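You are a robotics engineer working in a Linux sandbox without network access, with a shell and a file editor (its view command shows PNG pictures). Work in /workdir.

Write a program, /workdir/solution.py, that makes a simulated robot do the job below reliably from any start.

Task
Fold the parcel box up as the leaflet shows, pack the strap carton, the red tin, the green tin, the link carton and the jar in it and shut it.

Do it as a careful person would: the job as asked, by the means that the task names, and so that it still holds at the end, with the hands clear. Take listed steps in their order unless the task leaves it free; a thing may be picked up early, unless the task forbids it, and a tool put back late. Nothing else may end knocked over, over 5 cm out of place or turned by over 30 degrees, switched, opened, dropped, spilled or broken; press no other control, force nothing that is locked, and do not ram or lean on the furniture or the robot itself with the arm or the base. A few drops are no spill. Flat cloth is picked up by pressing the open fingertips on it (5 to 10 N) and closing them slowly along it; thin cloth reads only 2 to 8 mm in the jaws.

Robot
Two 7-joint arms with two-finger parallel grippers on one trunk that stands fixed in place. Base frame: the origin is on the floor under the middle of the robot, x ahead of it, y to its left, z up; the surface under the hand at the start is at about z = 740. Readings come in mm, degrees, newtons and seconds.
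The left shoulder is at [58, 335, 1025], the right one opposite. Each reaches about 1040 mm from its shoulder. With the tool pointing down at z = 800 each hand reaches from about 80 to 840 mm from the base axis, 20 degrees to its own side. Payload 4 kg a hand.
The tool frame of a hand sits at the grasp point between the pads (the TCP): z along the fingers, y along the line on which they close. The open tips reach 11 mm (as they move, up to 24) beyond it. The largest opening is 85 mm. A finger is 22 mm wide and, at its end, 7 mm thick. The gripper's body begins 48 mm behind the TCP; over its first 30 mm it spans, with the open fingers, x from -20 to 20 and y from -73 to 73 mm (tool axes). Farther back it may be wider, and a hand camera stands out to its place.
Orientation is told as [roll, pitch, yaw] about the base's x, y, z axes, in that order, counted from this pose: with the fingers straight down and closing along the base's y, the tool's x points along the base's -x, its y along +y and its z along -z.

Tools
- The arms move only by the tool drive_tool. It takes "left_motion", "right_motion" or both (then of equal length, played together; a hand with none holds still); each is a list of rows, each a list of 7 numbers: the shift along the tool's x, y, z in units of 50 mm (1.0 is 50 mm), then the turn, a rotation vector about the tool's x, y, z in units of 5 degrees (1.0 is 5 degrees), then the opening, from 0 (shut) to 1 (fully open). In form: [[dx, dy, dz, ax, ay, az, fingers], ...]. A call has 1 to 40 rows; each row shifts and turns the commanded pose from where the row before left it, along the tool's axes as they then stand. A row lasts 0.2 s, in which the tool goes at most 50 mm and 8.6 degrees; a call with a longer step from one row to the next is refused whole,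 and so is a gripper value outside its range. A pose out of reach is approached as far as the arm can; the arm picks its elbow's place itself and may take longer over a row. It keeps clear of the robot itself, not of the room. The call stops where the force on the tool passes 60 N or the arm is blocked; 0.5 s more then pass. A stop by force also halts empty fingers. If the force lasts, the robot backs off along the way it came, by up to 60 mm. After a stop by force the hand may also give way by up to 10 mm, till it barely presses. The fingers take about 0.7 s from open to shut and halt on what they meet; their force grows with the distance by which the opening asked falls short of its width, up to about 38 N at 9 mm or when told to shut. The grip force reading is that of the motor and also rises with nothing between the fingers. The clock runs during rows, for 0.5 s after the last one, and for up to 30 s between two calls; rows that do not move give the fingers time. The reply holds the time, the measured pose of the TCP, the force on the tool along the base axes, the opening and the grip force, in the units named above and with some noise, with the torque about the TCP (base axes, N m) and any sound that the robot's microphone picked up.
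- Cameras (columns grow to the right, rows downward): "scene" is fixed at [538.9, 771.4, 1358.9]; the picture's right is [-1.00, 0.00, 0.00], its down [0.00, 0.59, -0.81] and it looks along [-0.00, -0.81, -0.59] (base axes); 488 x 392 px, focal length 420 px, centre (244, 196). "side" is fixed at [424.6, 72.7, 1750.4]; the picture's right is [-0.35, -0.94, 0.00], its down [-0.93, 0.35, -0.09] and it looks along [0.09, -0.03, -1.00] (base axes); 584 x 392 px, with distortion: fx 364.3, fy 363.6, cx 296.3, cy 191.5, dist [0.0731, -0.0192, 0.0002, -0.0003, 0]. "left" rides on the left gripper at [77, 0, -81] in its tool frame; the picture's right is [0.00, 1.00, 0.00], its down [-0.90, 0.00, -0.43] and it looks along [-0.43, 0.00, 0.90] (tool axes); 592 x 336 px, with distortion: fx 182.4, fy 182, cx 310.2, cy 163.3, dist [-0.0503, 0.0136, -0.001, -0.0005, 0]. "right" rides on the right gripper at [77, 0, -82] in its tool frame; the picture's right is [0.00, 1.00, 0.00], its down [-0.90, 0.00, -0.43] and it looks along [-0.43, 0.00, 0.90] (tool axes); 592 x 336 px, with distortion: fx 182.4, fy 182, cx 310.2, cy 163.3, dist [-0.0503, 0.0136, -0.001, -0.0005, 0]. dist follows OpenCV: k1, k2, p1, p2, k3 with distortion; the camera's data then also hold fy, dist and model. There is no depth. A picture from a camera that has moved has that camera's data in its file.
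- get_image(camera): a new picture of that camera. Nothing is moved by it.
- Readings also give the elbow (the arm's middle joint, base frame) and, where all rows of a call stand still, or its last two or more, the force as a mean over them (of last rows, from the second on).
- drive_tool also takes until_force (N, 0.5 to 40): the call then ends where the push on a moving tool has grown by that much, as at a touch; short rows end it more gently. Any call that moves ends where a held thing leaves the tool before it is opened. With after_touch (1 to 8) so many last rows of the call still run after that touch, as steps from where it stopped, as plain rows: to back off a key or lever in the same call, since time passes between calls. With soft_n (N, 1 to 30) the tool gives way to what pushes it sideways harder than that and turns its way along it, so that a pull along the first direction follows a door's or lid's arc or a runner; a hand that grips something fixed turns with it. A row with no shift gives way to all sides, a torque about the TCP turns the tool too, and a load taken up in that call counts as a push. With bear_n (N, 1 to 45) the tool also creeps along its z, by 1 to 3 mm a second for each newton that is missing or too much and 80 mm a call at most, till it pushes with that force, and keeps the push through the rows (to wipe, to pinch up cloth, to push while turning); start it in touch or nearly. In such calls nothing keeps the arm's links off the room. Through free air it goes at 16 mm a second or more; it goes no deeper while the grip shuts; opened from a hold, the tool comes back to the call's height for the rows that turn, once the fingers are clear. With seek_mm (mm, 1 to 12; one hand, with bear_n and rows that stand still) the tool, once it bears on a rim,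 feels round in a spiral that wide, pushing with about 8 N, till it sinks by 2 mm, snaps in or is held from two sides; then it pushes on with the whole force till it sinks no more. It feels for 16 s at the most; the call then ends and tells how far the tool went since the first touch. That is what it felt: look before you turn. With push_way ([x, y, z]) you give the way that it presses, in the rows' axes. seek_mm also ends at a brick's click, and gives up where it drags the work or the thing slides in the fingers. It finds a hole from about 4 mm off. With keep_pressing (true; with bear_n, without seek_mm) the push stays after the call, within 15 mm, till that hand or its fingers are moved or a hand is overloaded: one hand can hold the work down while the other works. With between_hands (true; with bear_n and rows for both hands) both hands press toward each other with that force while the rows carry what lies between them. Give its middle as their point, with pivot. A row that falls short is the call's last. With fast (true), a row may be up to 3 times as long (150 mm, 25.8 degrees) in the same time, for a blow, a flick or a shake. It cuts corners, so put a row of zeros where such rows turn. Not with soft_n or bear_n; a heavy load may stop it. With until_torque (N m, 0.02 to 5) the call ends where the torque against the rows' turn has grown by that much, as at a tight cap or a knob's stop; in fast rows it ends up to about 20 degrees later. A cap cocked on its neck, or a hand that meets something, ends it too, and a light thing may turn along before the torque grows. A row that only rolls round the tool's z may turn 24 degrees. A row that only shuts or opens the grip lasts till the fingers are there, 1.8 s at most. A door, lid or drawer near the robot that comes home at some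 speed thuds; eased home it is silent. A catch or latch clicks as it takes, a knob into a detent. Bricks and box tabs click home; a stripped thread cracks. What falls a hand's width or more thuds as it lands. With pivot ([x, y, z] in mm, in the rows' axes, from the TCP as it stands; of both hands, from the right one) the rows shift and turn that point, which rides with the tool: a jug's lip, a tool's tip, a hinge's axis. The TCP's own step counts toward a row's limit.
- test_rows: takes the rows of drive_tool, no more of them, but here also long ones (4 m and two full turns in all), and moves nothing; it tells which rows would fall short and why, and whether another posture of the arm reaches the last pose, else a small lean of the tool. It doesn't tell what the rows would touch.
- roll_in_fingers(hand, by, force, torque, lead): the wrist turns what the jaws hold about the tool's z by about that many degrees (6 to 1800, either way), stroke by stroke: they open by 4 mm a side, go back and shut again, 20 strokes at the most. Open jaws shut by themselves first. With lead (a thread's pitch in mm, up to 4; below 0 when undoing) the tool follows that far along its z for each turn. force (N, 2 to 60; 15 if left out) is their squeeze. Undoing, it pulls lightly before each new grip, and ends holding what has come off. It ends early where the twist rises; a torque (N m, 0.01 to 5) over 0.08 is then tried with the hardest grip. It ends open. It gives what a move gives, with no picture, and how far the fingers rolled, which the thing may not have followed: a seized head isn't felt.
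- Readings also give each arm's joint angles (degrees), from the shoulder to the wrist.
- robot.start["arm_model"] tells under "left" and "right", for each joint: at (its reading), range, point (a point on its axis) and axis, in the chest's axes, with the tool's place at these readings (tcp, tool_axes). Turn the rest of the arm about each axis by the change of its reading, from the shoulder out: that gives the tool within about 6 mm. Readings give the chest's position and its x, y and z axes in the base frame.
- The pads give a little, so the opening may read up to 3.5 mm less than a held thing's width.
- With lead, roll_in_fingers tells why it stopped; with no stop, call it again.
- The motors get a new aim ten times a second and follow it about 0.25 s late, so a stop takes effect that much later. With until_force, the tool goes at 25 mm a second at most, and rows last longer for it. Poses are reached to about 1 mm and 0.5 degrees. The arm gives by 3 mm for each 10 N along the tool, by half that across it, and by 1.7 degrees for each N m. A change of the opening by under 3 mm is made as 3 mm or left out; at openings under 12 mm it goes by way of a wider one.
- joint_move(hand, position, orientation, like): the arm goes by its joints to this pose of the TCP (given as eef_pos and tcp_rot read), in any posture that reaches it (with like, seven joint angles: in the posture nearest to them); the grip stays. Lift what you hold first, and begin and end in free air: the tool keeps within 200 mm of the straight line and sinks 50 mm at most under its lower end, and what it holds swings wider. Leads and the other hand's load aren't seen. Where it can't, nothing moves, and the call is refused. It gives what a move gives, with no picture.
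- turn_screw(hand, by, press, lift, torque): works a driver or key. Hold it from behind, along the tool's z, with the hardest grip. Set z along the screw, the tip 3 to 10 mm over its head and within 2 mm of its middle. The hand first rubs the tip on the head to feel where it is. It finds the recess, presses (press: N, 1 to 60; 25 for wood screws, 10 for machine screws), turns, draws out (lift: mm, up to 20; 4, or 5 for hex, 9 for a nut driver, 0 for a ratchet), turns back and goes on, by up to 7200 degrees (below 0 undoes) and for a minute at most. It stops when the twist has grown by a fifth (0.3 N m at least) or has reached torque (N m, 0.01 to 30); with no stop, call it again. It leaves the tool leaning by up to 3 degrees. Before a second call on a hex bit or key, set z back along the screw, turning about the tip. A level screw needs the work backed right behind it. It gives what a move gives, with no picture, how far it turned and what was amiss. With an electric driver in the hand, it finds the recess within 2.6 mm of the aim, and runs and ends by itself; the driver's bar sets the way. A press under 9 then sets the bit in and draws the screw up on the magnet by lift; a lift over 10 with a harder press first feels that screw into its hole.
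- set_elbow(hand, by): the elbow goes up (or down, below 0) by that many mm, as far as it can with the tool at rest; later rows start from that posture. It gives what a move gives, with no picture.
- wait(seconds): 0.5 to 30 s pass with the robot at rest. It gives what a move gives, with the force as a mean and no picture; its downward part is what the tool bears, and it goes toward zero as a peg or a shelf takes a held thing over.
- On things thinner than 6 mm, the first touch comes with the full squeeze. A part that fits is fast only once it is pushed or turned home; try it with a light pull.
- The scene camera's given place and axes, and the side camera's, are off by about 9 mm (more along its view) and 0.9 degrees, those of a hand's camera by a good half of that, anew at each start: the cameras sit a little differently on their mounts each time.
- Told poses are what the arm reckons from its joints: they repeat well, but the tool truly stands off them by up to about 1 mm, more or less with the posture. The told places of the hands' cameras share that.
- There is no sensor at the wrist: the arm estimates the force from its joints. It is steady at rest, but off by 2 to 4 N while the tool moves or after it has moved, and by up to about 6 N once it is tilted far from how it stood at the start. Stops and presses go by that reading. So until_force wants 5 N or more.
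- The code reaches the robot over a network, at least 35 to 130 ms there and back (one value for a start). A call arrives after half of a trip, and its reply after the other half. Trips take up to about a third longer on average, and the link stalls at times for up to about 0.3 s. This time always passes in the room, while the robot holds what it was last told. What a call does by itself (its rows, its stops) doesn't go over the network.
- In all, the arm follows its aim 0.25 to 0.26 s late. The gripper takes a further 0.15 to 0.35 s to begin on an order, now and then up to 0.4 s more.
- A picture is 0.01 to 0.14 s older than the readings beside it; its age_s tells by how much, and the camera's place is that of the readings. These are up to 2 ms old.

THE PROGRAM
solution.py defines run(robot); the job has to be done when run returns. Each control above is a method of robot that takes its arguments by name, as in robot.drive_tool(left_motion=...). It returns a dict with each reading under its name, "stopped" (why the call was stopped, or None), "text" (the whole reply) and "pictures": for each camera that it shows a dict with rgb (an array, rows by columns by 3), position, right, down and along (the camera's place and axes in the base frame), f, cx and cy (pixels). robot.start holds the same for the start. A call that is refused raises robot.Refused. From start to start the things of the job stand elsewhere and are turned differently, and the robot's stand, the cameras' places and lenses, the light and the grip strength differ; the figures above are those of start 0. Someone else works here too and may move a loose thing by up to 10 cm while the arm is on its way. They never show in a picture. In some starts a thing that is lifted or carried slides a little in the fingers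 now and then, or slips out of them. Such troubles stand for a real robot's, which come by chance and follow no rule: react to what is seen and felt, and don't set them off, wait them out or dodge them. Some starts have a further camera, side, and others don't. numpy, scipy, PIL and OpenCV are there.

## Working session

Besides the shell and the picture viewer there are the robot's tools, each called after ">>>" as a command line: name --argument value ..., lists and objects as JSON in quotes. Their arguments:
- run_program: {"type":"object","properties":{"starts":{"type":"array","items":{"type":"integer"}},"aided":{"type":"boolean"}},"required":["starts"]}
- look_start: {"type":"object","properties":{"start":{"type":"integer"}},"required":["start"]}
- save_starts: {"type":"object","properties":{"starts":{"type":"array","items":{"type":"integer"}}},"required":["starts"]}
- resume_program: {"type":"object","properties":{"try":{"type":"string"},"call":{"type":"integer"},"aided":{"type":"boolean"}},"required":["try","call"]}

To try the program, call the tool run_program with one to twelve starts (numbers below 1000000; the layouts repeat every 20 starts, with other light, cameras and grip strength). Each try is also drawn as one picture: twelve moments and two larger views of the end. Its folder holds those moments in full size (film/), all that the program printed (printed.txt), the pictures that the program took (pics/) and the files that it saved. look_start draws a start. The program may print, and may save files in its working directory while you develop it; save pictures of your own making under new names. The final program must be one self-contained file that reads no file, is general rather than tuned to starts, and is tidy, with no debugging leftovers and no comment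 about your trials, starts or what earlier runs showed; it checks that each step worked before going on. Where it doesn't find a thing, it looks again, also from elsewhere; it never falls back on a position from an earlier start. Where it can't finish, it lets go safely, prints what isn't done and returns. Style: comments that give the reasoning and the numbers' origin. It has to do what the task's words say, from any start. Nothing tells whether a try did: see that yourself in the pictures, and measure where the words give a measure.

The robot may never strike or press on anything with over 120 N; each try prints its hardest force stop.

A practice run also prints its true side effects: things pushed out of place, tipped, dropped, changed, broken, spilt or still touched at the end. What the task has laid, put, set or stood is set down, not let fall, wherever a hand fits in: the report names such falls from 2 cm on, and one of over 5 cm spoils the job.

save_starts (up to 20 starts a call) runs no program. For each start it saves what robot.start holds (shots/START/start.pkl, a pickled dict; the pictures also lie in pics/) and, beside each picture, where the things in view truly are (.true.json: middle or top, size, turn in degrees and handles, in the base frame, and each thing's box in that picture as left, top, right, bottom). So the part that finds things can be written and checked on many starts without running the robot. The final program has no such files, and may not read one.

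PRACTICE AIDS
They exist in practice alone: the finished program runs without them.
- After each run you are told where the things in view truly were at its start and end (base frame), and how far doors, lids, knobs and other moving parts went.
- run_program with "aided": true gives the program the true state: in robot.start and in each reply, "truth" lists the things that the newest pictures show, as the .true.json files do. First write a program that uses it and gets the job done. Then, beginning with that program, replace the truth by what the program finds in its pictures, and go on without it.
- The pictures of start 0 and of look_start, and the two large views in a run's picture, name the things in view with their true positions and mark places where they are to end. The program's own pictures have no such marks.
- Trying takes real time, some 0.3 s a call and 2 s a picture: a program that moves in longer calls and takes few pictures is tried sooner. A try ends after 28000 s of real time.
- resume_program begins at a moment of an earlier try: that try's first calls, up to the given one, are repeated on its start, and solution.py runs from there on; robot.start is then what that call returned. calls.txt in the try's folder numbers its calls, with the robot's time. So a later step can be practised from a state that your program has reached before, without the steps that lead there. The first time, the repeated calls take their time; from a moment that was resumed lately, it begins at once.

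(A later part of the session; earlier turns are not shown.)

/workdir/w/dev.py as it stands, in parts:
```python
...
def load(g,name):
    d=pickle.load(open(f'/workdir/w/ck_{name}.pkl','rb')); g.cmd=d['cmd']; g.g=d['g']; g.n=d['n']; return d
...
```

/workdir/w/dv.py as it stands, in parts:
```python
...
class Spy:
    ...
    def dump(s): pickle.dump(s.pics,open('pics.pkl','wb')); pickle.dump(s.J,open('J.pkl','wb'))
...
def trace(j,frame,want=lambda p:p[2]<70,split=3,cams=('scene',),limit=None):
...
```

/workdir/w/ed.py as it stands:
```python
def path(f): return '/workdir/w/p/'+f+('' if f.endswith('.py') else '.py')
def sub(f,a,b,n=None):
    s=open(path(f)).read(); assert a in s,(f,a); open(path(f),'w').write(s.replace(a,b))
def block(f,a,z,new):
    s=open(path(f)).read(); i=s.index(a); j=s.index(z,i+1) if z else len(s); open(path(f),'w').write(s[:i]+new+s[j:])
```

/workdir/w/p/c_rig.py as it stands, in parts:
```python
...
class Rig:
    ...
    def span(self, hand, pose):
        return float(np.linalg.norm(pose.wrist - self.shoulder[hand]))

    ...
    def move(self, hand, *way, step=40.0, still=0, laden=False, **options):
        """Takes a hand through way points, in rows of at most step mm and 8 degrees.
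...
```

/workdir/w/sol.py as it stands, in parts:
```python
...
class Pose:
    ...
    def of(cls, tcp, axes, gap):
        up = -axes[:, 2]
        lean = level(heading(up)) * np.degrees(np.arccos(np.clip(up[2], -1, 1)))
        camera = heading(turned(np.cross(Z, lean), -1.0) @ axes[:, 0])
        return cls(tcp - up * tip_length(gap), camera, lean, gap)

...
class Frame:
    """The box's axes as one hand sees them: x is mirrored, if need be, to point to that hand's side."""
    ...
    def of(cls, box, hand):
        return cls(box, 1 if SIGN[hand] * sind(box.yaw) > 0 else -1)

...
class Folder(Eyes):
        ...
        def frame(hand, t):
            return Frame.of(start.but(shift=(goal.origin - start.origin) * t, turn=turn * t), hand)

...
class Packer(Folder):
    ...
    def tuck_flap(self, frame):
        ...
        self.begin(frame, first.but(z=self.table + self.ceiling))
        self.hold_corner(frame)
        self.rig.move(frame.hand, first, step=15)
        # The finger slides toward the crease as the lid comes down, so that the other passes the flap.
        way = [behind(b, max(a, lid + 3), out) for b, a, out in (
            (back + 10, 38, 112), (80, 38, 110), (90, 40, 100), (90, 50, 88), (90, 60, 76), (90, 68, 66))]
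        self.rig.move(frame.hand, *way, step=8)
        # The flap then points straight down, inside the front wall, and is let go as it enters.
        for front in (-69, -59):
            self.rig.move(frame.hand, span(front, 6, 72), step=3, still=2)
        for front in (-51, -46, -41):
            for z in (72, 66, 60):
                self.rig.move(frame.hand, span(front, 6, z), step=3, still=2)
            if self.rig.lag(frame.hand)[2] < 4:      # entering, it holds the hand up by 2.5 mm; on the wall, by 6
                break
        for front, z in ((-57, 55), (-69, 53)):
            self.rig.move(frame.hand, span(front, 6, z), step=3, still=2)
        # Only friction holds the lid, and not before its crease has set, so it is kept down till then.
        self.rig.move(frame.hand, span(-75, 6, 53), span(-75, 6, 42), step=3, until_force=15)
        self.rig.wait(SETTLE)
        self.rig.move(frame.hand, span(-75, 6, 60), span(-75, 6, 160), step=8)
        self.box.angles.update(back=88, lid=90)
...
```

>>> resume_program --try "087_start47" --call 490 --aided true

```text
start 47: the program ran to its end; ended at 1396 s after 148 calls; force stops 0; side effects: none; picture: runs/092_start47/film.png
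truly, at the start (base frame, mm): parcel box middle [565.0, -55.0, 741.0], turned 83.0 degrees; strap carton middle [575.0, 240.0, 749.0], turned 97.0 degrees; parcel box inside top [564.0, -55.0, 743.0], turned 83.0 degrees; red tin middle [447.0, 220.0, 752.0], turned -68.0 degrees; green tin middle [468.0, -247.0, 752.0], turned 31.0 degrees; link carton middle [745.0, -194.0, 749.0], turned 52.0 degrees; jar middle [549.0, -268.0, 754.0], turned -35.0 degrees; parcel box right back ear middle [492.0, 83.0, 741.0], turned to 0.0 degrees (shut 90.0, open 0.0); parcel box right side middle [582.0, 72.0, 741.0], turned to 0.0 degrees (shut 90.0, open 0.0); parcel box right lid wing middle [403.0, 85.0, 741.0], turned to 0.0 degrees (shut 90.0, open 0.0); parcel box right front ear middle [674.0, 60.0, 741.0], turned to -0.0 degrees (shut 90.0, open 0.0); parcel box left back ear middle [460.0, -171.0, 741.0], turned to 0.0 degrees (shut 90.0, open 0.0); parcel box back wall middle [475.0, -44.0, 741.0], turned to -0.0 degrees (shut 90.0, open 0.0); parcel box left side middle [549.0, -182.0, 741.0], turned to 0.0 degrees (shut 90.0, open 0.0); parcel box lid middle [391.0, -33.0, 741.0], turned to -0.0 degrees (shut 90.0, open 0.0); parcel box left lid wing middle [373.0, -150.0, 741.0], turned to 0.0 degrees (shut 90.0, open 0.0)
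truly, at the end (base frame, mm): parcel box middle [541.0, 2.0, 741.0], turned 95.0 degrees; strap carton middle [570.0, -38.0, 752.0], turned 95.0 degrees; parcel box inside top [539.0, 1.0, 743.0], turned 95.0 degrees; red tin middle [522.0, -51.0, 755.0], turned -47.0 degrees; green tin middle [513.0, 49.0, 755.0], turned 17.0 degrees; link carton middle [563.0, 55.0, 752.0], turned 5.0 degrees; jar middle [507.0, -1.0, 757.0], turned 45.0 degrees; buckle strap middle [433.0, 463.0, 759.0], turned -90.0 degrees; tail strap middle [477.0, 461.0, 759.0], turned -90.0 degrees; strap rest middle [455.0, 460.0, 748.0], turned -90.0 degrees; sanding block middle [460.0, 590.0, 751.0], turned -10.0 degrees; dish middle [580.0, 425.0, 747.0], turned -90.0 degrees; deep steel case middle [572.0, 650.0, 768.0], turned -90.0 degrees; parcel box right side middle [531.0, 107.0, 763.0], turned to 90.4 degrees (shut 90.0, open 0.0); parcel box left back ear middle [482.0, -86.0, 763.0], turned to 89.4 degrees (shut 90.0, open 0.0); parcel box right lid wing middle [526.0, 103.0, 765.0], turned to 90.4 degrees (shut 90.0, open 0.0)
truly, parts that move: parcel box right back ear turns from 90 (shut) to 0 (open) degrees: 0 at the start, 0 to 89.4 on the way, 89.4 at the end; parcel box right side turns from 90 (shut) to 0 (open) degrees: 0 at the start, 0 to 90.4 on the way, 90.4 at the end; parcel box right lid wing turns from 90 (shut) to 0 (open) degrees: 0 at the start, 0 to 95.5 on the way, 90.4 at the end; parcel box right front ear turns from 90 (shut) to 0 (open) degrees: -0 at the start, -0 to -0 on the way, -0 at the end; parcel box left back ear turns from 90 (shut) to 0 (open) degrees: 0 at the start, 0 to 103.5 on the way, 89.4 at the end; parcel box back wall turns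 from 90 (shut) to 0 (open) degrees: -0 at the start, -0 to 90.6 on the way, 87.2 at the end; parcel box left side turns from 90 (shut) to 0 (open) degrees: 0 at the start, 0 to 90.5 on the way, 90.5 at the end; parcel box lid turns from 90 (shut) to 0 (open) degrees: -0 at the start, -0 to 95.4 on the way, 95.3 at the end
```

```bash
cd /workdir/w; ./lg | grep -v TXT | sed -E 's/ (front|top|inner)=[-0-9]+//g; s/ r\[[^]]*\]/ r/' | cut -c1-190 | sed -n '3p;9,$p'
```

```text
  pic2 n508 share 0.99 box [546.5   4.6] 89.7 err [0.4 1.5] 0.3 back=47 lid=37(34)
  [ -0.  -34.3  73.6] n525 l[ -0.6 -34.2  76. ] F[-1.4 -0.7  5.2] g85.0 r F[-1.2  4.4 19.1] | [0.4 8.5 1. ] 0.3 t0 back=91 lid=65 flap=63
  [  0.  -31.5  72. ] n527 l[ -0.7 -31.1  73.9] F[-1.2  0.5  2. ] g75.6 r F[-0.6  3.9 18.9] | [0.4 8.5 2. ] 0.3 t0 back=91 lid=68 flap=63
  [ -0.  -26.5  72. ] n529 l[ -1.  -26.8  74.1] F[-2.  -2.1  2.4] g65.1 r F[-0.6  4.2 18.9] | [0.4 8.5 1. ] 0.3 t0 back=90 lid=68 flap=69
  [ -0.  -22.5  72. ] n531 l[ -0.8 -22.5  74.2] F[-2.  -2.3  1.9] g56.0 r F[-0.6  4.2 18.9] | [0.4 8.5 1. ] 0.3 t0 back=88 lid=72 flap=82
  [ -0.  -22.5  66. ] n533 l[ -0.8 -22.3  68.4] F[-1.9 -2.5  5.5] g55.6 r F[-0.5  4.  18.9] | [0.4 8.5 1. ] 0.3 t0 back=85 lid=78 flap=76
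  [ -0.  -22.5  60. ] n537 l[ -0.5 -23.8  64.7] F[-2.3 -1.2  8.8] g56.0 r F[-0.8  5.7 20.4] | [0.4 8.5 1. ] 1.3 t0 back=86 lid=81 flap=69
  [ -0.  -22.5  60. ] n538 l[ -0.5 -23.8  64.7] F[-2.3 -1.2  8.8] g56.0 r F[-0.8  5.7 20.4] | [0.4 8.5 1. ] 1.3 t0 back=86 lid=81 flap=69
  [ -0. -20.  72.] n542 l[ -0.5 -20.   72.1] F[-1.3 -1.3  1.7] g52.8 r F[ 0.1  4.5 18.1] | [-3.7 15.5  2. ] 5.3 t0 back=85 lid=77 flap=67
  [ -0. -20.  72.] n543 l[ -0.5 -20.   72.1] F[-1.3 -1.3  1.7] g52.8 r F[ 0.1  4.5 18.1] | [-3.7 15.5  2. ] 5.3 t0 back=85 lid=77 flap=67
  [ -0. -20.  66.] n545 l[  0.2 -19.7  65.9] F[-1.8 -1.   5.3] g52.8 r F[ 0.2  4.3 18.1] | [-3.7 15.5  1. ] 5.3 t0 back=86 lid=81 flap=66
  [ -0. -20.  60.] n547 l[  0.1 -20.1  61. ] F[-2.1 -1.8  6.4] g52.8 r F[ 0.3  4.2 18. ] | [-3.7 15.5  1. ] 5.3 t0 back=86 lid=84 flap=60
  [  0.  -25.5  55. ] n549 l[ -0.3 -24.4  55.8] F[-2.6  1.7  6.2] g62.6 r F[ 0.3  4.  17.9] | [-3.7 15.5  1. ] 5.3 t0 back=89 lid=84 flap=51
  [  0.  -31.5  53. ] n551 l[  0.4 -30.   53.9] F[-1.3  4.3  4.5] g75.6 r F[ 0.4  3.8 17.7] | [-3.7 15.5  1. ] 5.3 t0 back=91 lid=83 flap=50
  [ -0.  -34.5  53. ] n553 l[  0.  -33.2  53.6] F[-0.4  2.5  5. ] g81.2 r F[ 0.6  2.9 17.5] | [-3.7 15.5  1. ] 5.3 t0 back=91 lid=83 flap=49
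  [ -0.  -34.5  42. ] n555 l[ -0.1 -33.   48.4] F[ 1.2  3.8 13.9] g83.3 r F[ 0.6  2.6 17.2] | [-3.7 15.5  1. ] 5.3 t0 back=91 lid=86 flap=31
  pic25 n567 share 1.00 box [538.5   0.3] 95.1 err [-0.3  0.5] -0.1 W-=100(94) flap=56(50) back=55 lid=47(51)
 RETRY 1
  [  0.   -1.5 145.6] n575 r F[-1.4  5.6 20.6] | [-0.3  0.5  2. ] 0.9 t0 lid=55 flap=50
  [  0.  -35.7 132.1] n577 l[  0.1 -32.6 134.6] F[-0.9  5.7  5.4] g85.0 r F[-1.3  3.8 20.4] | [-0.3 -0.5  3. ] 0.9 t1 lid=62 flap=50
  [  0.  -49.3 112.9] n579 l[  1.5 -45.6 128. ] F[ 6.6  9.6 23.2] g85.8 r F[-1.5  1.3 18.9] | [ 1.9 -8.7  1. ] -3.1 t0 lid=61 flap=50
  [ -0.  -40.1 105.2] n581 l[ -1.2 -37.4 117.2] F[ 1.4  5.2 19.6] g86.8 r F[-1.4  1.3 18.7] | [ 1.9 -8.7  1. ] -3.1 t0 lid=61 flap=50
  [  0.  -38.7  86.8] n583 l[ -0.2 -38.2  88.8] F[-0.2 -0.5  5.4] g85.8 r F[-1.4  1.7 18.3] | [ 1.9 -8.7  1. ] -3.1 t0 back=81 lid=64 flap=50
  [  0.  -34.3  73.6] n585 l[  0.6 -35.   78.5] F[ 0.6 -2.5 10. ] g86.4 r F[-1.5  1.5 18.7] | [ 1.9 -8.7  1. ] -3.1 t0 back=83 lid=67 flap=51
  [ -0.  -31.5  72. ] n587 l[  0.7 -30.8  79.3] F[ 0.8 -0.5 13.1] g80.8 r F[-1.5  1.4 18.6] | [ 1.9 -8.7  1. ] -3.1 t0 back=81 lid=65 flap=62
  [  0.  -26.5  72. ] n589 l[  1.  -23.6  82.1] F[ 2.9  2.8 16.7] g75.6 r F[-1.4  1.2 18.3] | [ 1.9 -8.7  1. ] -3.1 t0 back=79 lid=63 flap=75
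  [  0.  -22.5  72. ] n591 l[  0.6 -23.2  77.3] F[ 1.1 -0.4 12.5] g53.9 r F[-1.5  1.3 18.6] | [ 1.9 -8.7  1. ] -3.1 t0 back=83 lid=70 flap=119
  [  0.  -22.5  66. ] n593 l[  0.5 -24.4  71.3] F[-0.5 -4.   8.2] g59.5 r F[-1.4  1.4 18.7] | [ 1.9 -8.7  1. ] -3.1 t0 back=84 lid=73 flap=115
  [  0.  -22.5  60. ] n595 l[  0.1 -25.6  68.9] F[-0.8 -4.4 13.7] g59.1 r F[-1.3  1.4 18.6] | [ 1.9 -8.7  1. ] -3.1 t0 back=84 lid=74 flap=114
  [ -0. -20.  72.] n597 l[  0.6 -23.8  75.9] F[-1.7 -5.4  4.6] g53.9 r F[-0.9  1.8 18.8] | [ 2.1 -6.7  1. ] -2.1 t0 back=84 lid=71 flap=116
  [ -0. -20.  66.] n599 l[  0.4 -24.1  74. ] F[-0.3 -4.5 10.7] g54.2 r F[-0.8  1.8 18.7] | [ 2.1 -6.7  1. ] -2.1 t0 back=84 lid=72 flap=116
  [ -0. -20.  60.] n601 l[  0.4 -24.1  71.4] F[-0.2 -4.4 16.7] g55.3 r F[-0.8  1.8 18.6] | [ 2.1 -6.7  1. ] -2.1 t0 back=84 lid=73 flap=115
  [  0.  -17.5  72. ] n603 l[  0.8 -22.4  78.6] F[-0.9 -7.3  7.7] g49.3 r F[-0.6  2.5 19.1] | [ 1.3 -4.6  1. ] -1.1 t0 back=83 lid=71 flap=117
  [  0.  -17.5  66. ] n605 l[  0.7 -22.6  76.2] F[-0.3 -5.9 13.5] g50.8 r F[-0.5  2.4 19. ] | [ 1.4 -3.6  1. ] -1.1 t0 back=84 lid=72 flap=117
  [  0.  -17.5  60. ] n607 l[  0.7 -23.2  72.7] F[ 0.4 -7.1 18.5] g52.8 r F[-0.5  2.5 19. ] | [ 1.4 -3.6  1. ] -1.1 t0 back=84 lid=73 flap=116
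  [ -0.  -25.5  55. ] n609 l[  0.8 -27.3  57.7] F[-1.3 -2.3  6.4] g63.7 r F[-0.3  2.6 18.8] | [ 1.5 -2.6  1. ] -0.1 t0 back=86 lid=84 flap=91
  [ -0.  -31.5  53. ] n611 l[ -0.1 -30.2  54.2] F[-0.5  1.9  4.5] g75.2 r F[-0.2  2.4 18.7] | [ 1.5 -2.6  1. ] -0.1 t0 back=87 lid=86 flap=91
  [ -0.  -34.5  53. ] n613 l[  0.5 -33.1  54. ] F[-1.3  2.2  3.3] g81.5 r F[-0.2  2.3 18.6] | [ 1.5 -2.6  1. ] -0.1 t0 back=86 lid=86 flap=91
  [ -0.  -34.5  42. ] n615 l[  0.4 -34.8  43. ] F[-1.2 -0.2  4.9] g81.2 r F[-0.2  2.4 18.7] | [ 1.5 -2.6  1. ] -0.1 t0 back=87 lid=95 flap=84
  pic49 n626 share 1.00 box [542.4   1.6] 95.2 err [0.5 1.4] -0.2 BE+=83(89) W+=99(90) flap=68 back=85 lid=94(95)
  pic52 n637 share 1.00 box [542.6   1.7] 95.2 err [0.5 1.6] -0.2 BE+=83(89) W+=99(90) flap=68 back=85 lid=94(95)
END 1395.5
```

```bash
cd /workdir/w; python3 - <<'F'
from ed import *
block('f_pack',"        for front in (-69, -59):","            if self.rig.lag",
'''        self.rig.move(frame.hand, span(-69, 6, 72), step=3, still=2)
        for deepest in (-49, -44):
            for front, z in ((-59, 72), (deepest, 72), (deepest, 66), (deepest, 60)):
                self.rig.move(frame.hand, span(front, 6, z), step=3, still=2)
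''')
F
./mk 087_start47 18 "tucktrace(j); offset_tuck(j,4); j.skip-=1"
```

```text
STEP 18 call 490 t=1144 shutting the lid []
```

>>> resume_program --try "087_start47" --call 490 --aided true

```text
start 47: the program ran to its end; ended at 1310 s after 86 calls; force stops 0; side effects: none; picture: runs/093_start47/film.png
truly, at the start (base frame, mm): parcel box middle [565.0, -55.0, 741.0], turned 83.0 degrees; strap carton middle [575.0, 240.0, 749.0], turned 97.0 degrees; parcel box inside top [564.0, -55.0, 743.0], turned 83.0 degrees; red tin middle [447.0, 220.0, 752.0], turned -68.0 degrees; green tin middle [468.0, -247.0, 752.0], turned 31.0 degrees; link carton middle [745.0, -194.0, 749.0], turned 52.0 degrees; jar middle [549.0, -268.0, 754.0], turned -35.0 degrees; parcel box right back ear middle [492.0, 83.0, 741.0], turned to 0.0 degrees (shut 90.0, open 0.0); parcel box right side middle [582.0, 72.0, 741.0], turned to 0.0 degrees (shut 90.0, open 0.0); parcel box right lid wing middle [403.0, 85.0, 741.0], turned to 0.0 degrees (shut 90.0, open 0.0); parcel box right front ear middle [674.0, 60.0, 741.0], turned to -0.0 degrees (shut 90.0, open 0.0); parcel box left back ear middle [460.0, -171.0, 741.0], turned to 0.0 degrees (shut 90.0, open 0.0); parcel box back wall middle [475.0, -44.0, 741.0], turned to -0.0 degrees (shut 90.0, open 0.0); parcel box left side middle [549.0, -182.0, 741.0], turned to 0.0 degrees (shut 90.0, open 0.0); parcel box lid middle [391.0, -33.0, 741.0], turned to -0.0 degrees (shut 90.0, open 0.0); parcel box left lid wing middle [373.0, -150.0, 741.0], turned to 0.0 degrees (shut 90.0, open 0.0)
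truly, at the end (base frame, mm): parcel box middle [545.0, 3.0, 741.0], turned 91.0 degrees; strap carton middle [570.0, -38.0, 752.0], turned 91.0 degrees; parcel box inside top [543.0, 3.0, 743.0], turned 91.0 degrees; red tin middle [522.0, -47.0, 755.0], turned -52.0 degrees; green tin middle [520.0, 53.0, 755.0], turned 13.0 degrees; link carton middle [571.0, 55.0, 752.0], turned 1.0 degrees; jar middle [511.0, 4.0, 757.0], turned 41.0 degrees; buckle strap middle [433.0, 463.0, 759.0], turned -90.0 degrees; tail strap middle [477.0, 461.0, 759.0], turned -90.0 degrees; strap rest middle [455.0, 460.0, 748.0], turned -90.0 degrees; sanding block middle [460.0, 590.0, 751.0], turned -10.0 degrees; dish middle [580.0, 425.0, 747.0], turned -90.0 degrees; deep steel case middle [572.0, 650.0, 768.0], turned -90.0 degrees; parcel box right side middle [543.0, 110.0, 763.0], turned to 89.5 degrees (shut 90.0, open 0.0); parcel box right back ear middle [478.0, 85.0, 763.0], turned to 89.3 degrees (shut 90.0, open 0.0); parcel box right lid wing middle [539.0, 104.0, 766.0], turned to 93.9 degrees (shut 90.0, open 0.0)
truly, parts that move: parcel box right back ear turns from 90 (shut) to 0 (open) degrees: 0 at the start, 0 to 89.3 on the way, 89.3 at the end; parcel box right side turns from 90 (shut) to 0 (open) degrees: 0 at the start, 0 to 89.5 on the way, 89.5 at the end; parcel box right lid wing turns from 90 (shut) to 0 (open) degrees: 0 at the start, 0 to 95.5 on the way, 93.9 at the end; parcel box right front ear turns from 90 (shut) to 0 (open) degrees: -0 at the start, -0 to -0 on the way, -0 at the end; parcel box left back ear turns from 90 (shut) to 0 (open) degrees: 0 at the start, 0 to 90.1 on the way, 89.3 at the end; parcel box back wall turns from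 90 (shut) to 0 (open) degrees: -0 at the start, -0 to 90.6 on the way, 87.2 at the end; parcel box left side turns from 90 (shut) to 0 (open) degrees: 0 at the start, 0 to 89.5 on the way, 89.5 at the end; parcel box lid turns from 90 (shut) to 0 (open) degrees: -0 at the start, -0 to 94.6 on the way, 94.6 at the end
```

```bash
cd /workdir/w; ./lg | grep -v TXT | sed -E 's/ (front|top|inner)=[-0-9]+//g; s/ r\[[^]]*\] F\[[^]]*\]//' | cut -c1-150 | sed -n '3p;9,30p'
```

```text
  pic2 n509 share 1.00 box [545.9   4.4] 89.9 err [0.6 0.9] 0.1 back=48 lid=36(34)
  [  0.  -34.3  73.6] n526 l[ -1.1 -34.   75.3] F[-1.4 -1.5  3.6] g85.0 | [-0.4  4.9  1. ] 1.1 t0 back=91 lid=64 flap=63
  [ -0.  -31.5  72. ] n528 l[ -1.2 -31.3  73.3] F[-0.5 -1.2  2.6] g75.6 | [-0.4  4.9  2. ] 1.1 t0 back=91 lid=67 flap=64
  [  0.  -26.5  72. ] n530 l[ -0.6 -26.4  74.1] F[-0.8 -2.9  2.5] g64.4 | [-0.4  4.9  1. ] 1.1 t0 back=90 lid=68 flap=79
  [ -0.  -21.5  72. ] n532 l[ -0.5 -22.1  73.2] F[-0.5 -2.2  2.1] g55.3 | [-0.4  4.9  1. ] 1.1 t0 back=85 lid=75 flap=89
  [ -0.  -21.5  66. ] n534 l[ -0.8 -23.5  69.8] F[-0.7 -3.2  6.3] g55.3 | [-0.4  4.9  1. ] 1.1 t0 back=85 lid=77 flap=86
  [ -0.  -21.5  60. ] n536 l[ -0.6 -24.   66.8] F[ 0.3 -1.5 10.8] g55.6 | [-0.4  4.9  1. ] 1.1 t0 back=85 lid=79 flap=85
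  [  0.  -26.5  72. ] n538 l[ -0.9 -26.5  73.9] F[-1.9  2.3 -0.2] g64.8 | [-0.4  4.9  2. ] 1.1 t0 back=85 lid=74 flap=67
  [  0. -19.  72.] n540 l[ -0.9 -20.   74.3] F[-1.9 -4.1  2. ] g51.1 | [-0.4  4.9  1. ] 1.1 t0 back=84 lid=74 flap=100
  [  0. -19.  66.] n542 l[ -0.8 -21.6  70.5] F[-2.5 -4.1  6.5] g51.1 | [-0.4  4.9  1. ] 1.1 t0 back=85 lid=77 flap=99
  [  0. -19.  60.] n544 l[ -0.8 -22.9  66. ] F[-2.2 -5.4  7.9] g51.4 | [-0.4  4.9  1. ] 1.1 t0 back=85 lid=80 flap=98
  [ -0.  -25.5  55. ] n546 l[ -0.8 -24.6  57. ] F[-0.8  0.3  4.3] g62.6 | [-0.4  4.9  1. ] 1.1 t0 back=86 lid=85 flap=91
  [ -0.  -31.5  53. ] n548 l[ -1.5 -29.9  54.7] F[-2.2  3.1  4.6] g75.6 | [-0.4  4.9  1. ] 1.1 t0 back=86 lid=86 flap=90
  [ -0.  -34.5  53. ] n550 l[ -1.5 -34.   54.3] F[-1.4  3.8  4.4] g81.2 | [-0.4  4.9  1. ] 1.1 t0 back=86 lid=86 flap=90
  [ -0.  -34.5  42. ] n552 l[ -1.3 -35.2  43.8] F[-2.5  0.1  5.9] g81.2 | [-0.4  4.9  1. ] 1.1 t0 back=87 lid=94 flap=85
  pic24 n564 share 1.00 box [546.1   2.7] 90.7 err [0.3 1.1] 0.3 BE+=83(89) flap=69(85) back=86 lid=93(95)
  pic27 n575 share 1.00 box [546.3   2.8] 90.7 err [0.2 1.3] 0.3 BE+=83(89) flap=68(85) back=85 lid=94(95)
END 1309.6
```

```bash
cd /workdir/w; cat >> dv.py <<'F'
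def flaptrace(j):
    cr=j.crease; HIDE[:]=['back ear','front ear','side','wing','f','t','i']
    def c2(hand,name,*a):
        frame=Frame.of(j.box,hand); mv=j.rig.move
        trace(j,frame,want=lambda p:p[2]<45,split=13)
        try: cr(hand,name,*a)
        finally: j.rig.move=mv; j.spy.dump(); raise SystemExit
    j.crease=c2
F
./mk 087_start40 10 "flaptrace(j)"
```

```text
STEP 10 call 283 t=713 folding the flap []
```

>>> resume_program --try "087_start40" --call 283 --aided true

```text
start 40: the program ran to its end; ended at 781 s after 70 calls; force stops 0; side effects: post lid is still touched; picture: runs/094_start40/film.png
truly, at the start (base frame, mm): parcel box middle [448.0, 89.0, 741.0], turned -124.0 degrees; strap carton middle [559.0, 292.0, 749.0], turned -64.0 degrees; parcel box inside top [449.0, 88.0, 743.0], turned -124.0 degrees; red tin middle [723.0, 312.0, 752.0], turned -42.0 degrees; green tin middle [434.0, -157.0, 752.0], turned 77.0 degrees; link carton middle [637.0, -208.0, 749.0], turned -95.0 degrees; jar middle [735.0, -154.0, 754.0], turned 5.0 degrees; parcel box left front ear middle [444.0, 247.0, 741.0], turned to -0.0 degrees (shut 90.0, open 0.0); parcel box left side middle [521.0, 194.0, 741.0], turned to 0.0 degrees (shut 90.0, open 0.0); parcel box left back ear middle [595.0, 143.0, 741.0], turned to 0.0 degrees (shut 90.0, open 0.0); parcel box right lid wing middle [529.0, -110.0, 741.0], turned to 0.0 degrees (shut 90.0, open 0.0); parcel box front wall middle [373.0, 140.0, 741.0], turned to -0.0 degrees (shut 90.0, open 0.0); parcel box wall top middle [353.0, 154.0, 741.0], turned to -0.0 degrees (shut 90.0, open 0.0); parcel box inner wall middle [333.0, 168.0, 741.0], turned to -0.0 degrees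 (shut 90.0, open 0.0); parcel box right back ear middle [450.0, -68.0, 741.0], turned to 0.0 degrees (shut 90.0, open 0.0); parcel box back wall middle [523.0, 37.0, 741.0], turned to -0.0 degrees (shut 90.0, open 0.0)
truly, at the end (base frame, mm): parcel box middle [429.0, 15.0, 742.0], turned -91.0 degrees; strap carton middle [559.0, 292.0, 749.0], turned -64.0 degrees; parcel box inside top [431.0, 15.0, 743.0], turned -91.0 degrees; red tin middle [723.0, 312.0, 752.0], turned -42.0 degrees; green tin middle [434.0, -157.0, 752.0], turned 77.0 degrees; link carton middle [637.0, -208.0, 749.0], turned -95.0 degrees; jar middle [735.0, -154.0, 754.0], turned 5.0 degrees; parcel box lid middle [606.0, 12.0, 741.0], turned to 0.3 degrees (shut 90.0, open 0.0); parcel box back wall middle [520.0, 14.0, 741.0], turned to -0.2 degrees (shut 90.0, open 0.0); parcel box left lid wing middle [610.0, 113.0, 757.0], turned to 93.4 degrees (shut 90.0, open 0.0); parcel box left back ear middle [500.0, 97.0, 763.0], turned to 81.3 degrees (shut 90.0, open 0.0); parcel box lid flap middle [687.0, 11.0, 741.0], turned to 0.1 degrees (shut 90.0, open 0.0); parcel box right back ear middle [496.0, -68.0, 763.0], turned to 84.0 degrees (shut 90.0, open 0.0); parcel box right lid wing middle [607.0, -88.0, 757.0], turned to 94.7 degrees (shut 90.0, open 0.0); parcel box left side middle [431.0, 122.0, 763.0], turned to 89.4 degrees (shut 90.0, open 0.0); parcel box right side middle [428.0, -91.0, 763.0], turned to 90.0 degrees (shut 90.0, open 0.0)
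truly, parts that move: parcel box left front ear turns from 90 (shut) to 0 (open) degrees: -0 at the start, -27.9 to 141.1 on the way, 89.5 at the end; parcel box left side turns from 90 (shut) to 0 (open) degrees: 0 at the start, 0 to 146.5 on the way, 89.4 at the end; parcel box left back ear turns from 90 (shut) to 0 (open) degrees: 0 at the start, -27.9 to 140.9 on the way, 81.3 at the end; parcel box right lid wing turns from 90 (shut) to 0 (open) degrees: 0 at the start, 0 to 160.5 on the way, 94.7 at the end; parcel box front wall turns from 90 (shut) to 0 (open) degrees: -0 at the start, -0.1 to 90.9 on the way, 89.3 at the end; parcel box wall top turns from 90 (shut) to 0 (open) degrees: -0 at the start, -0 to 99.1 on the way, 89.7 at the end; parcel box inner wall turns from 90 (shut) to 0 (open) degrees: -0 at the start, -0 to 109 on the way, 89.2 at the end; parcel box right back ear turns from 90 (shut) to 0 (open) degrees: 0 at the start, -42.5 to 144.3 on the way, 84 at the end
```

```bash
cd /workdir/w; ./lg | grep -v TXT | sed -E 's/ (front|top|inner)=[-0-9]+//g' | cut -c1-180 | head -24; python3 - <<'F'
import pickle,glob
for d in sorted(glob.glob('/workdir/runs/087_start40')):
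    P=pickle.load(open(d+'/pics.pkl','rb'))
F
```

```text
== /workdir/runs/094_start40
STEP 10 call 283 t=713 folding the flap []
  [ 59.3 277.8 130.5] n290 l[ 58.8 277.2 129.5] F[-0.2 -0.9 -0.9] r[ 48.3 150.4   7.7] F[ -7.5 -16.2  42.9] | [-2.8  6.4  2. ] 0.1 t0
  [ 57.2 283.4 110. ] n292 l[ 57.3 283.3 108.6] F[-0.2 -1.  -0.6] r[ 48.4 150.5   7.7] F[ -7.3 -16.   42.7] | [-2.8  6.4  2. ] 0.1 t0
  [ 55. 289.  40.] n294 l[ 54.9 288.3  38.8] F[ 0.1 -0.8 -1.4] r[ 48.4 150.6   7.7] F[ -7.2 -15.9  42.7] | [-2.8  6.4  2. ] 0.1 t0
  [ 55.  289.    6.5] n296 l[ 54.7 288.4   5.5] F[ 0.2  0.3 -1. ] r[ 48.5 150.7   7.7] F[ -7.3 -15.8  42.6] | [-2.8  6.4  2. ] 0.1 t0
  [ 55.  287.   -4.5] n298 l[ 54.5 287.5   0.1] F[ 2.1 -1.2  4.7] r[ 48.5 150.8   7.7] F[ -7.1 -15.4  42.3] | [-2.8  6.4  2. ] 0.1 t0
  [ 55.  270.   -4.5] n300 l[ 53.8 274.6   2.9] F[0.2 5.4 6.2] r[ 48.5 150.8   7.7] F[ -7.  -15.4  42.4] | [-2.8  6.4  2. ] 0.1 t0
  [ 55.  255.8  -3.5] n302 l[ 54.1 259.9   2.6] F[0.5 4.2 5.3] r[ 48.6 151.    7.4] F[ -6.9 -15.4  42.3] | [-3.8  6.3  2. ] 0.1 t0
  [ 55.  256.6   4.1] n304 l[ 54.8 256.5   3.1] F[-0.5 -0.9 -0.8] r[ 48.6 151.    7.4] F[ -6.9 -15.3  42.3] | [-3.8  6.3  2. ] 0.1 t0
  [ 55.  257.2   6.7] n306 l[ 54.2 257.5   6.5] F[-0.6 -0.7 -0.9] r[ 48.6 151.1   7.4] F[ -6.9 -15.3  42.4] | [-3.8  6.3  2. ] 0.1 t0
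  [ 55.  257.7   8.6] n308 l[ 54.2 258.2   8.1] F[-1.7 -0.3 -1.1] r[ 48.6 151.1   7.4] F[ -6.8 -15.2  42.3] | [-3.8  6.3  2. ] 0.1 t0
  [ 55.  258.   10.5] n310 l[ 54.5 258.2   9.7] F[ 0.9 -0.7 -1.6] r[ 48.6 151.2   7.4] F[ -6.8 -15.1  42.2] | [-3.8  6.3  2. ] 0.1 t0
  [ 55.  258.1  12.4] n312 l[ 54.  258.   11.4] F[ 0.6 -0.5 -1.2] r[ 48.7 151.2   7.4] F[ -6.8 -15.1  42.2] | [-3.8  6.3  2. ] 0.1 t0
  [ 55.  258.   14.2] n314 l[ 54.7 258.1  13.3] F[ 0.1 -0.5 -0.8] r[ 48.7 151.3   7.4] F[ -6.7 -15.   42.2] | [-3.8  6.3  2. ] 0.1 t0
  [ 55.  257.8  16. ] n316 l[ 54.4 257.9  14.7] F[ 0.1 -1.7 -1.1] r[ 48.7 151.3   7.4] F[ -6.6 -15.   42.1] | [-3.8  6.3  2. ] 0.1 t0
  [ 55.  257.5  17.6] n318 l[ 54.2 257.2  17.1] F[ 0.8 -0.3 -1.4] r[ 48.7 151.4   7.4] F[ -6.6 -14.8  42.1] | [-3.8  6.3  2. ] 0.1 t0
  [ 55.  257.   19.3] n320 l[ 54.8 257.2  18.7] F[ 0.5 -1.4 -1.2] r[ 48.7 151.4   7.4] F[ -6.5 -14.8  42. ] | [-3.8  6.3  2. ] 0.1 t0
  [ 55.  256.4  20.8] n322 l[ 53.8 256.7  20.4] F[ 0.4 -0.9 -1.5] r[ 48.8 151.5   7.4] F[ -6.5 -14.7  41.9] | [-3.8  6.3  2. ] 0.1 t0
  [ 55.  255.6  22.3] n324 l[ 53.6 255.7  21.3] F[ 1.3 -0.4 -2. ] r[ 48.8 151.5   7.4] F[ -6.5 -14.7  42. ] | [-3.8  6.3  2. ] 0.1 t0
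  [ 55.  254.7  23.6] n326 l[ 53.9 254.5  23.4] F[ 0.8 -1.5 -1.2] r[ 48.8 151.6   7.6] F[ -6.4 -14.7  41.9] | [-3.8  7.3  2. ] 0.1 t0
  [ 55.  276.   27.6] n329 l[ 54.  275.9  27.1] F[ 0.4 -0.4 -2. ] r[ 48.9 151.9   7.6] F[ -6.1 -14.1  41.7] | [-3.8  7.3  2. ] 0.1 t0
  [ 55.  296.   19.6] n331 l[ 54.4 295.8  18.8] F[ 0.2 -0.5 -0.2] r[ 48.9 152.    7.6] F[ -6.2 -14.1  41.9] | [-3.8  7.3  2. ] 0.1 t0
  [ 55.  290.    5.5] n333 l[ 54.  289.    4.3] F[-0.  -0.8 -0.3] r[ 48.9 152.    7.6] F[ -6.1 -14.   41.7] | [-3.8  7.3  2. ] 0.1 t0
```

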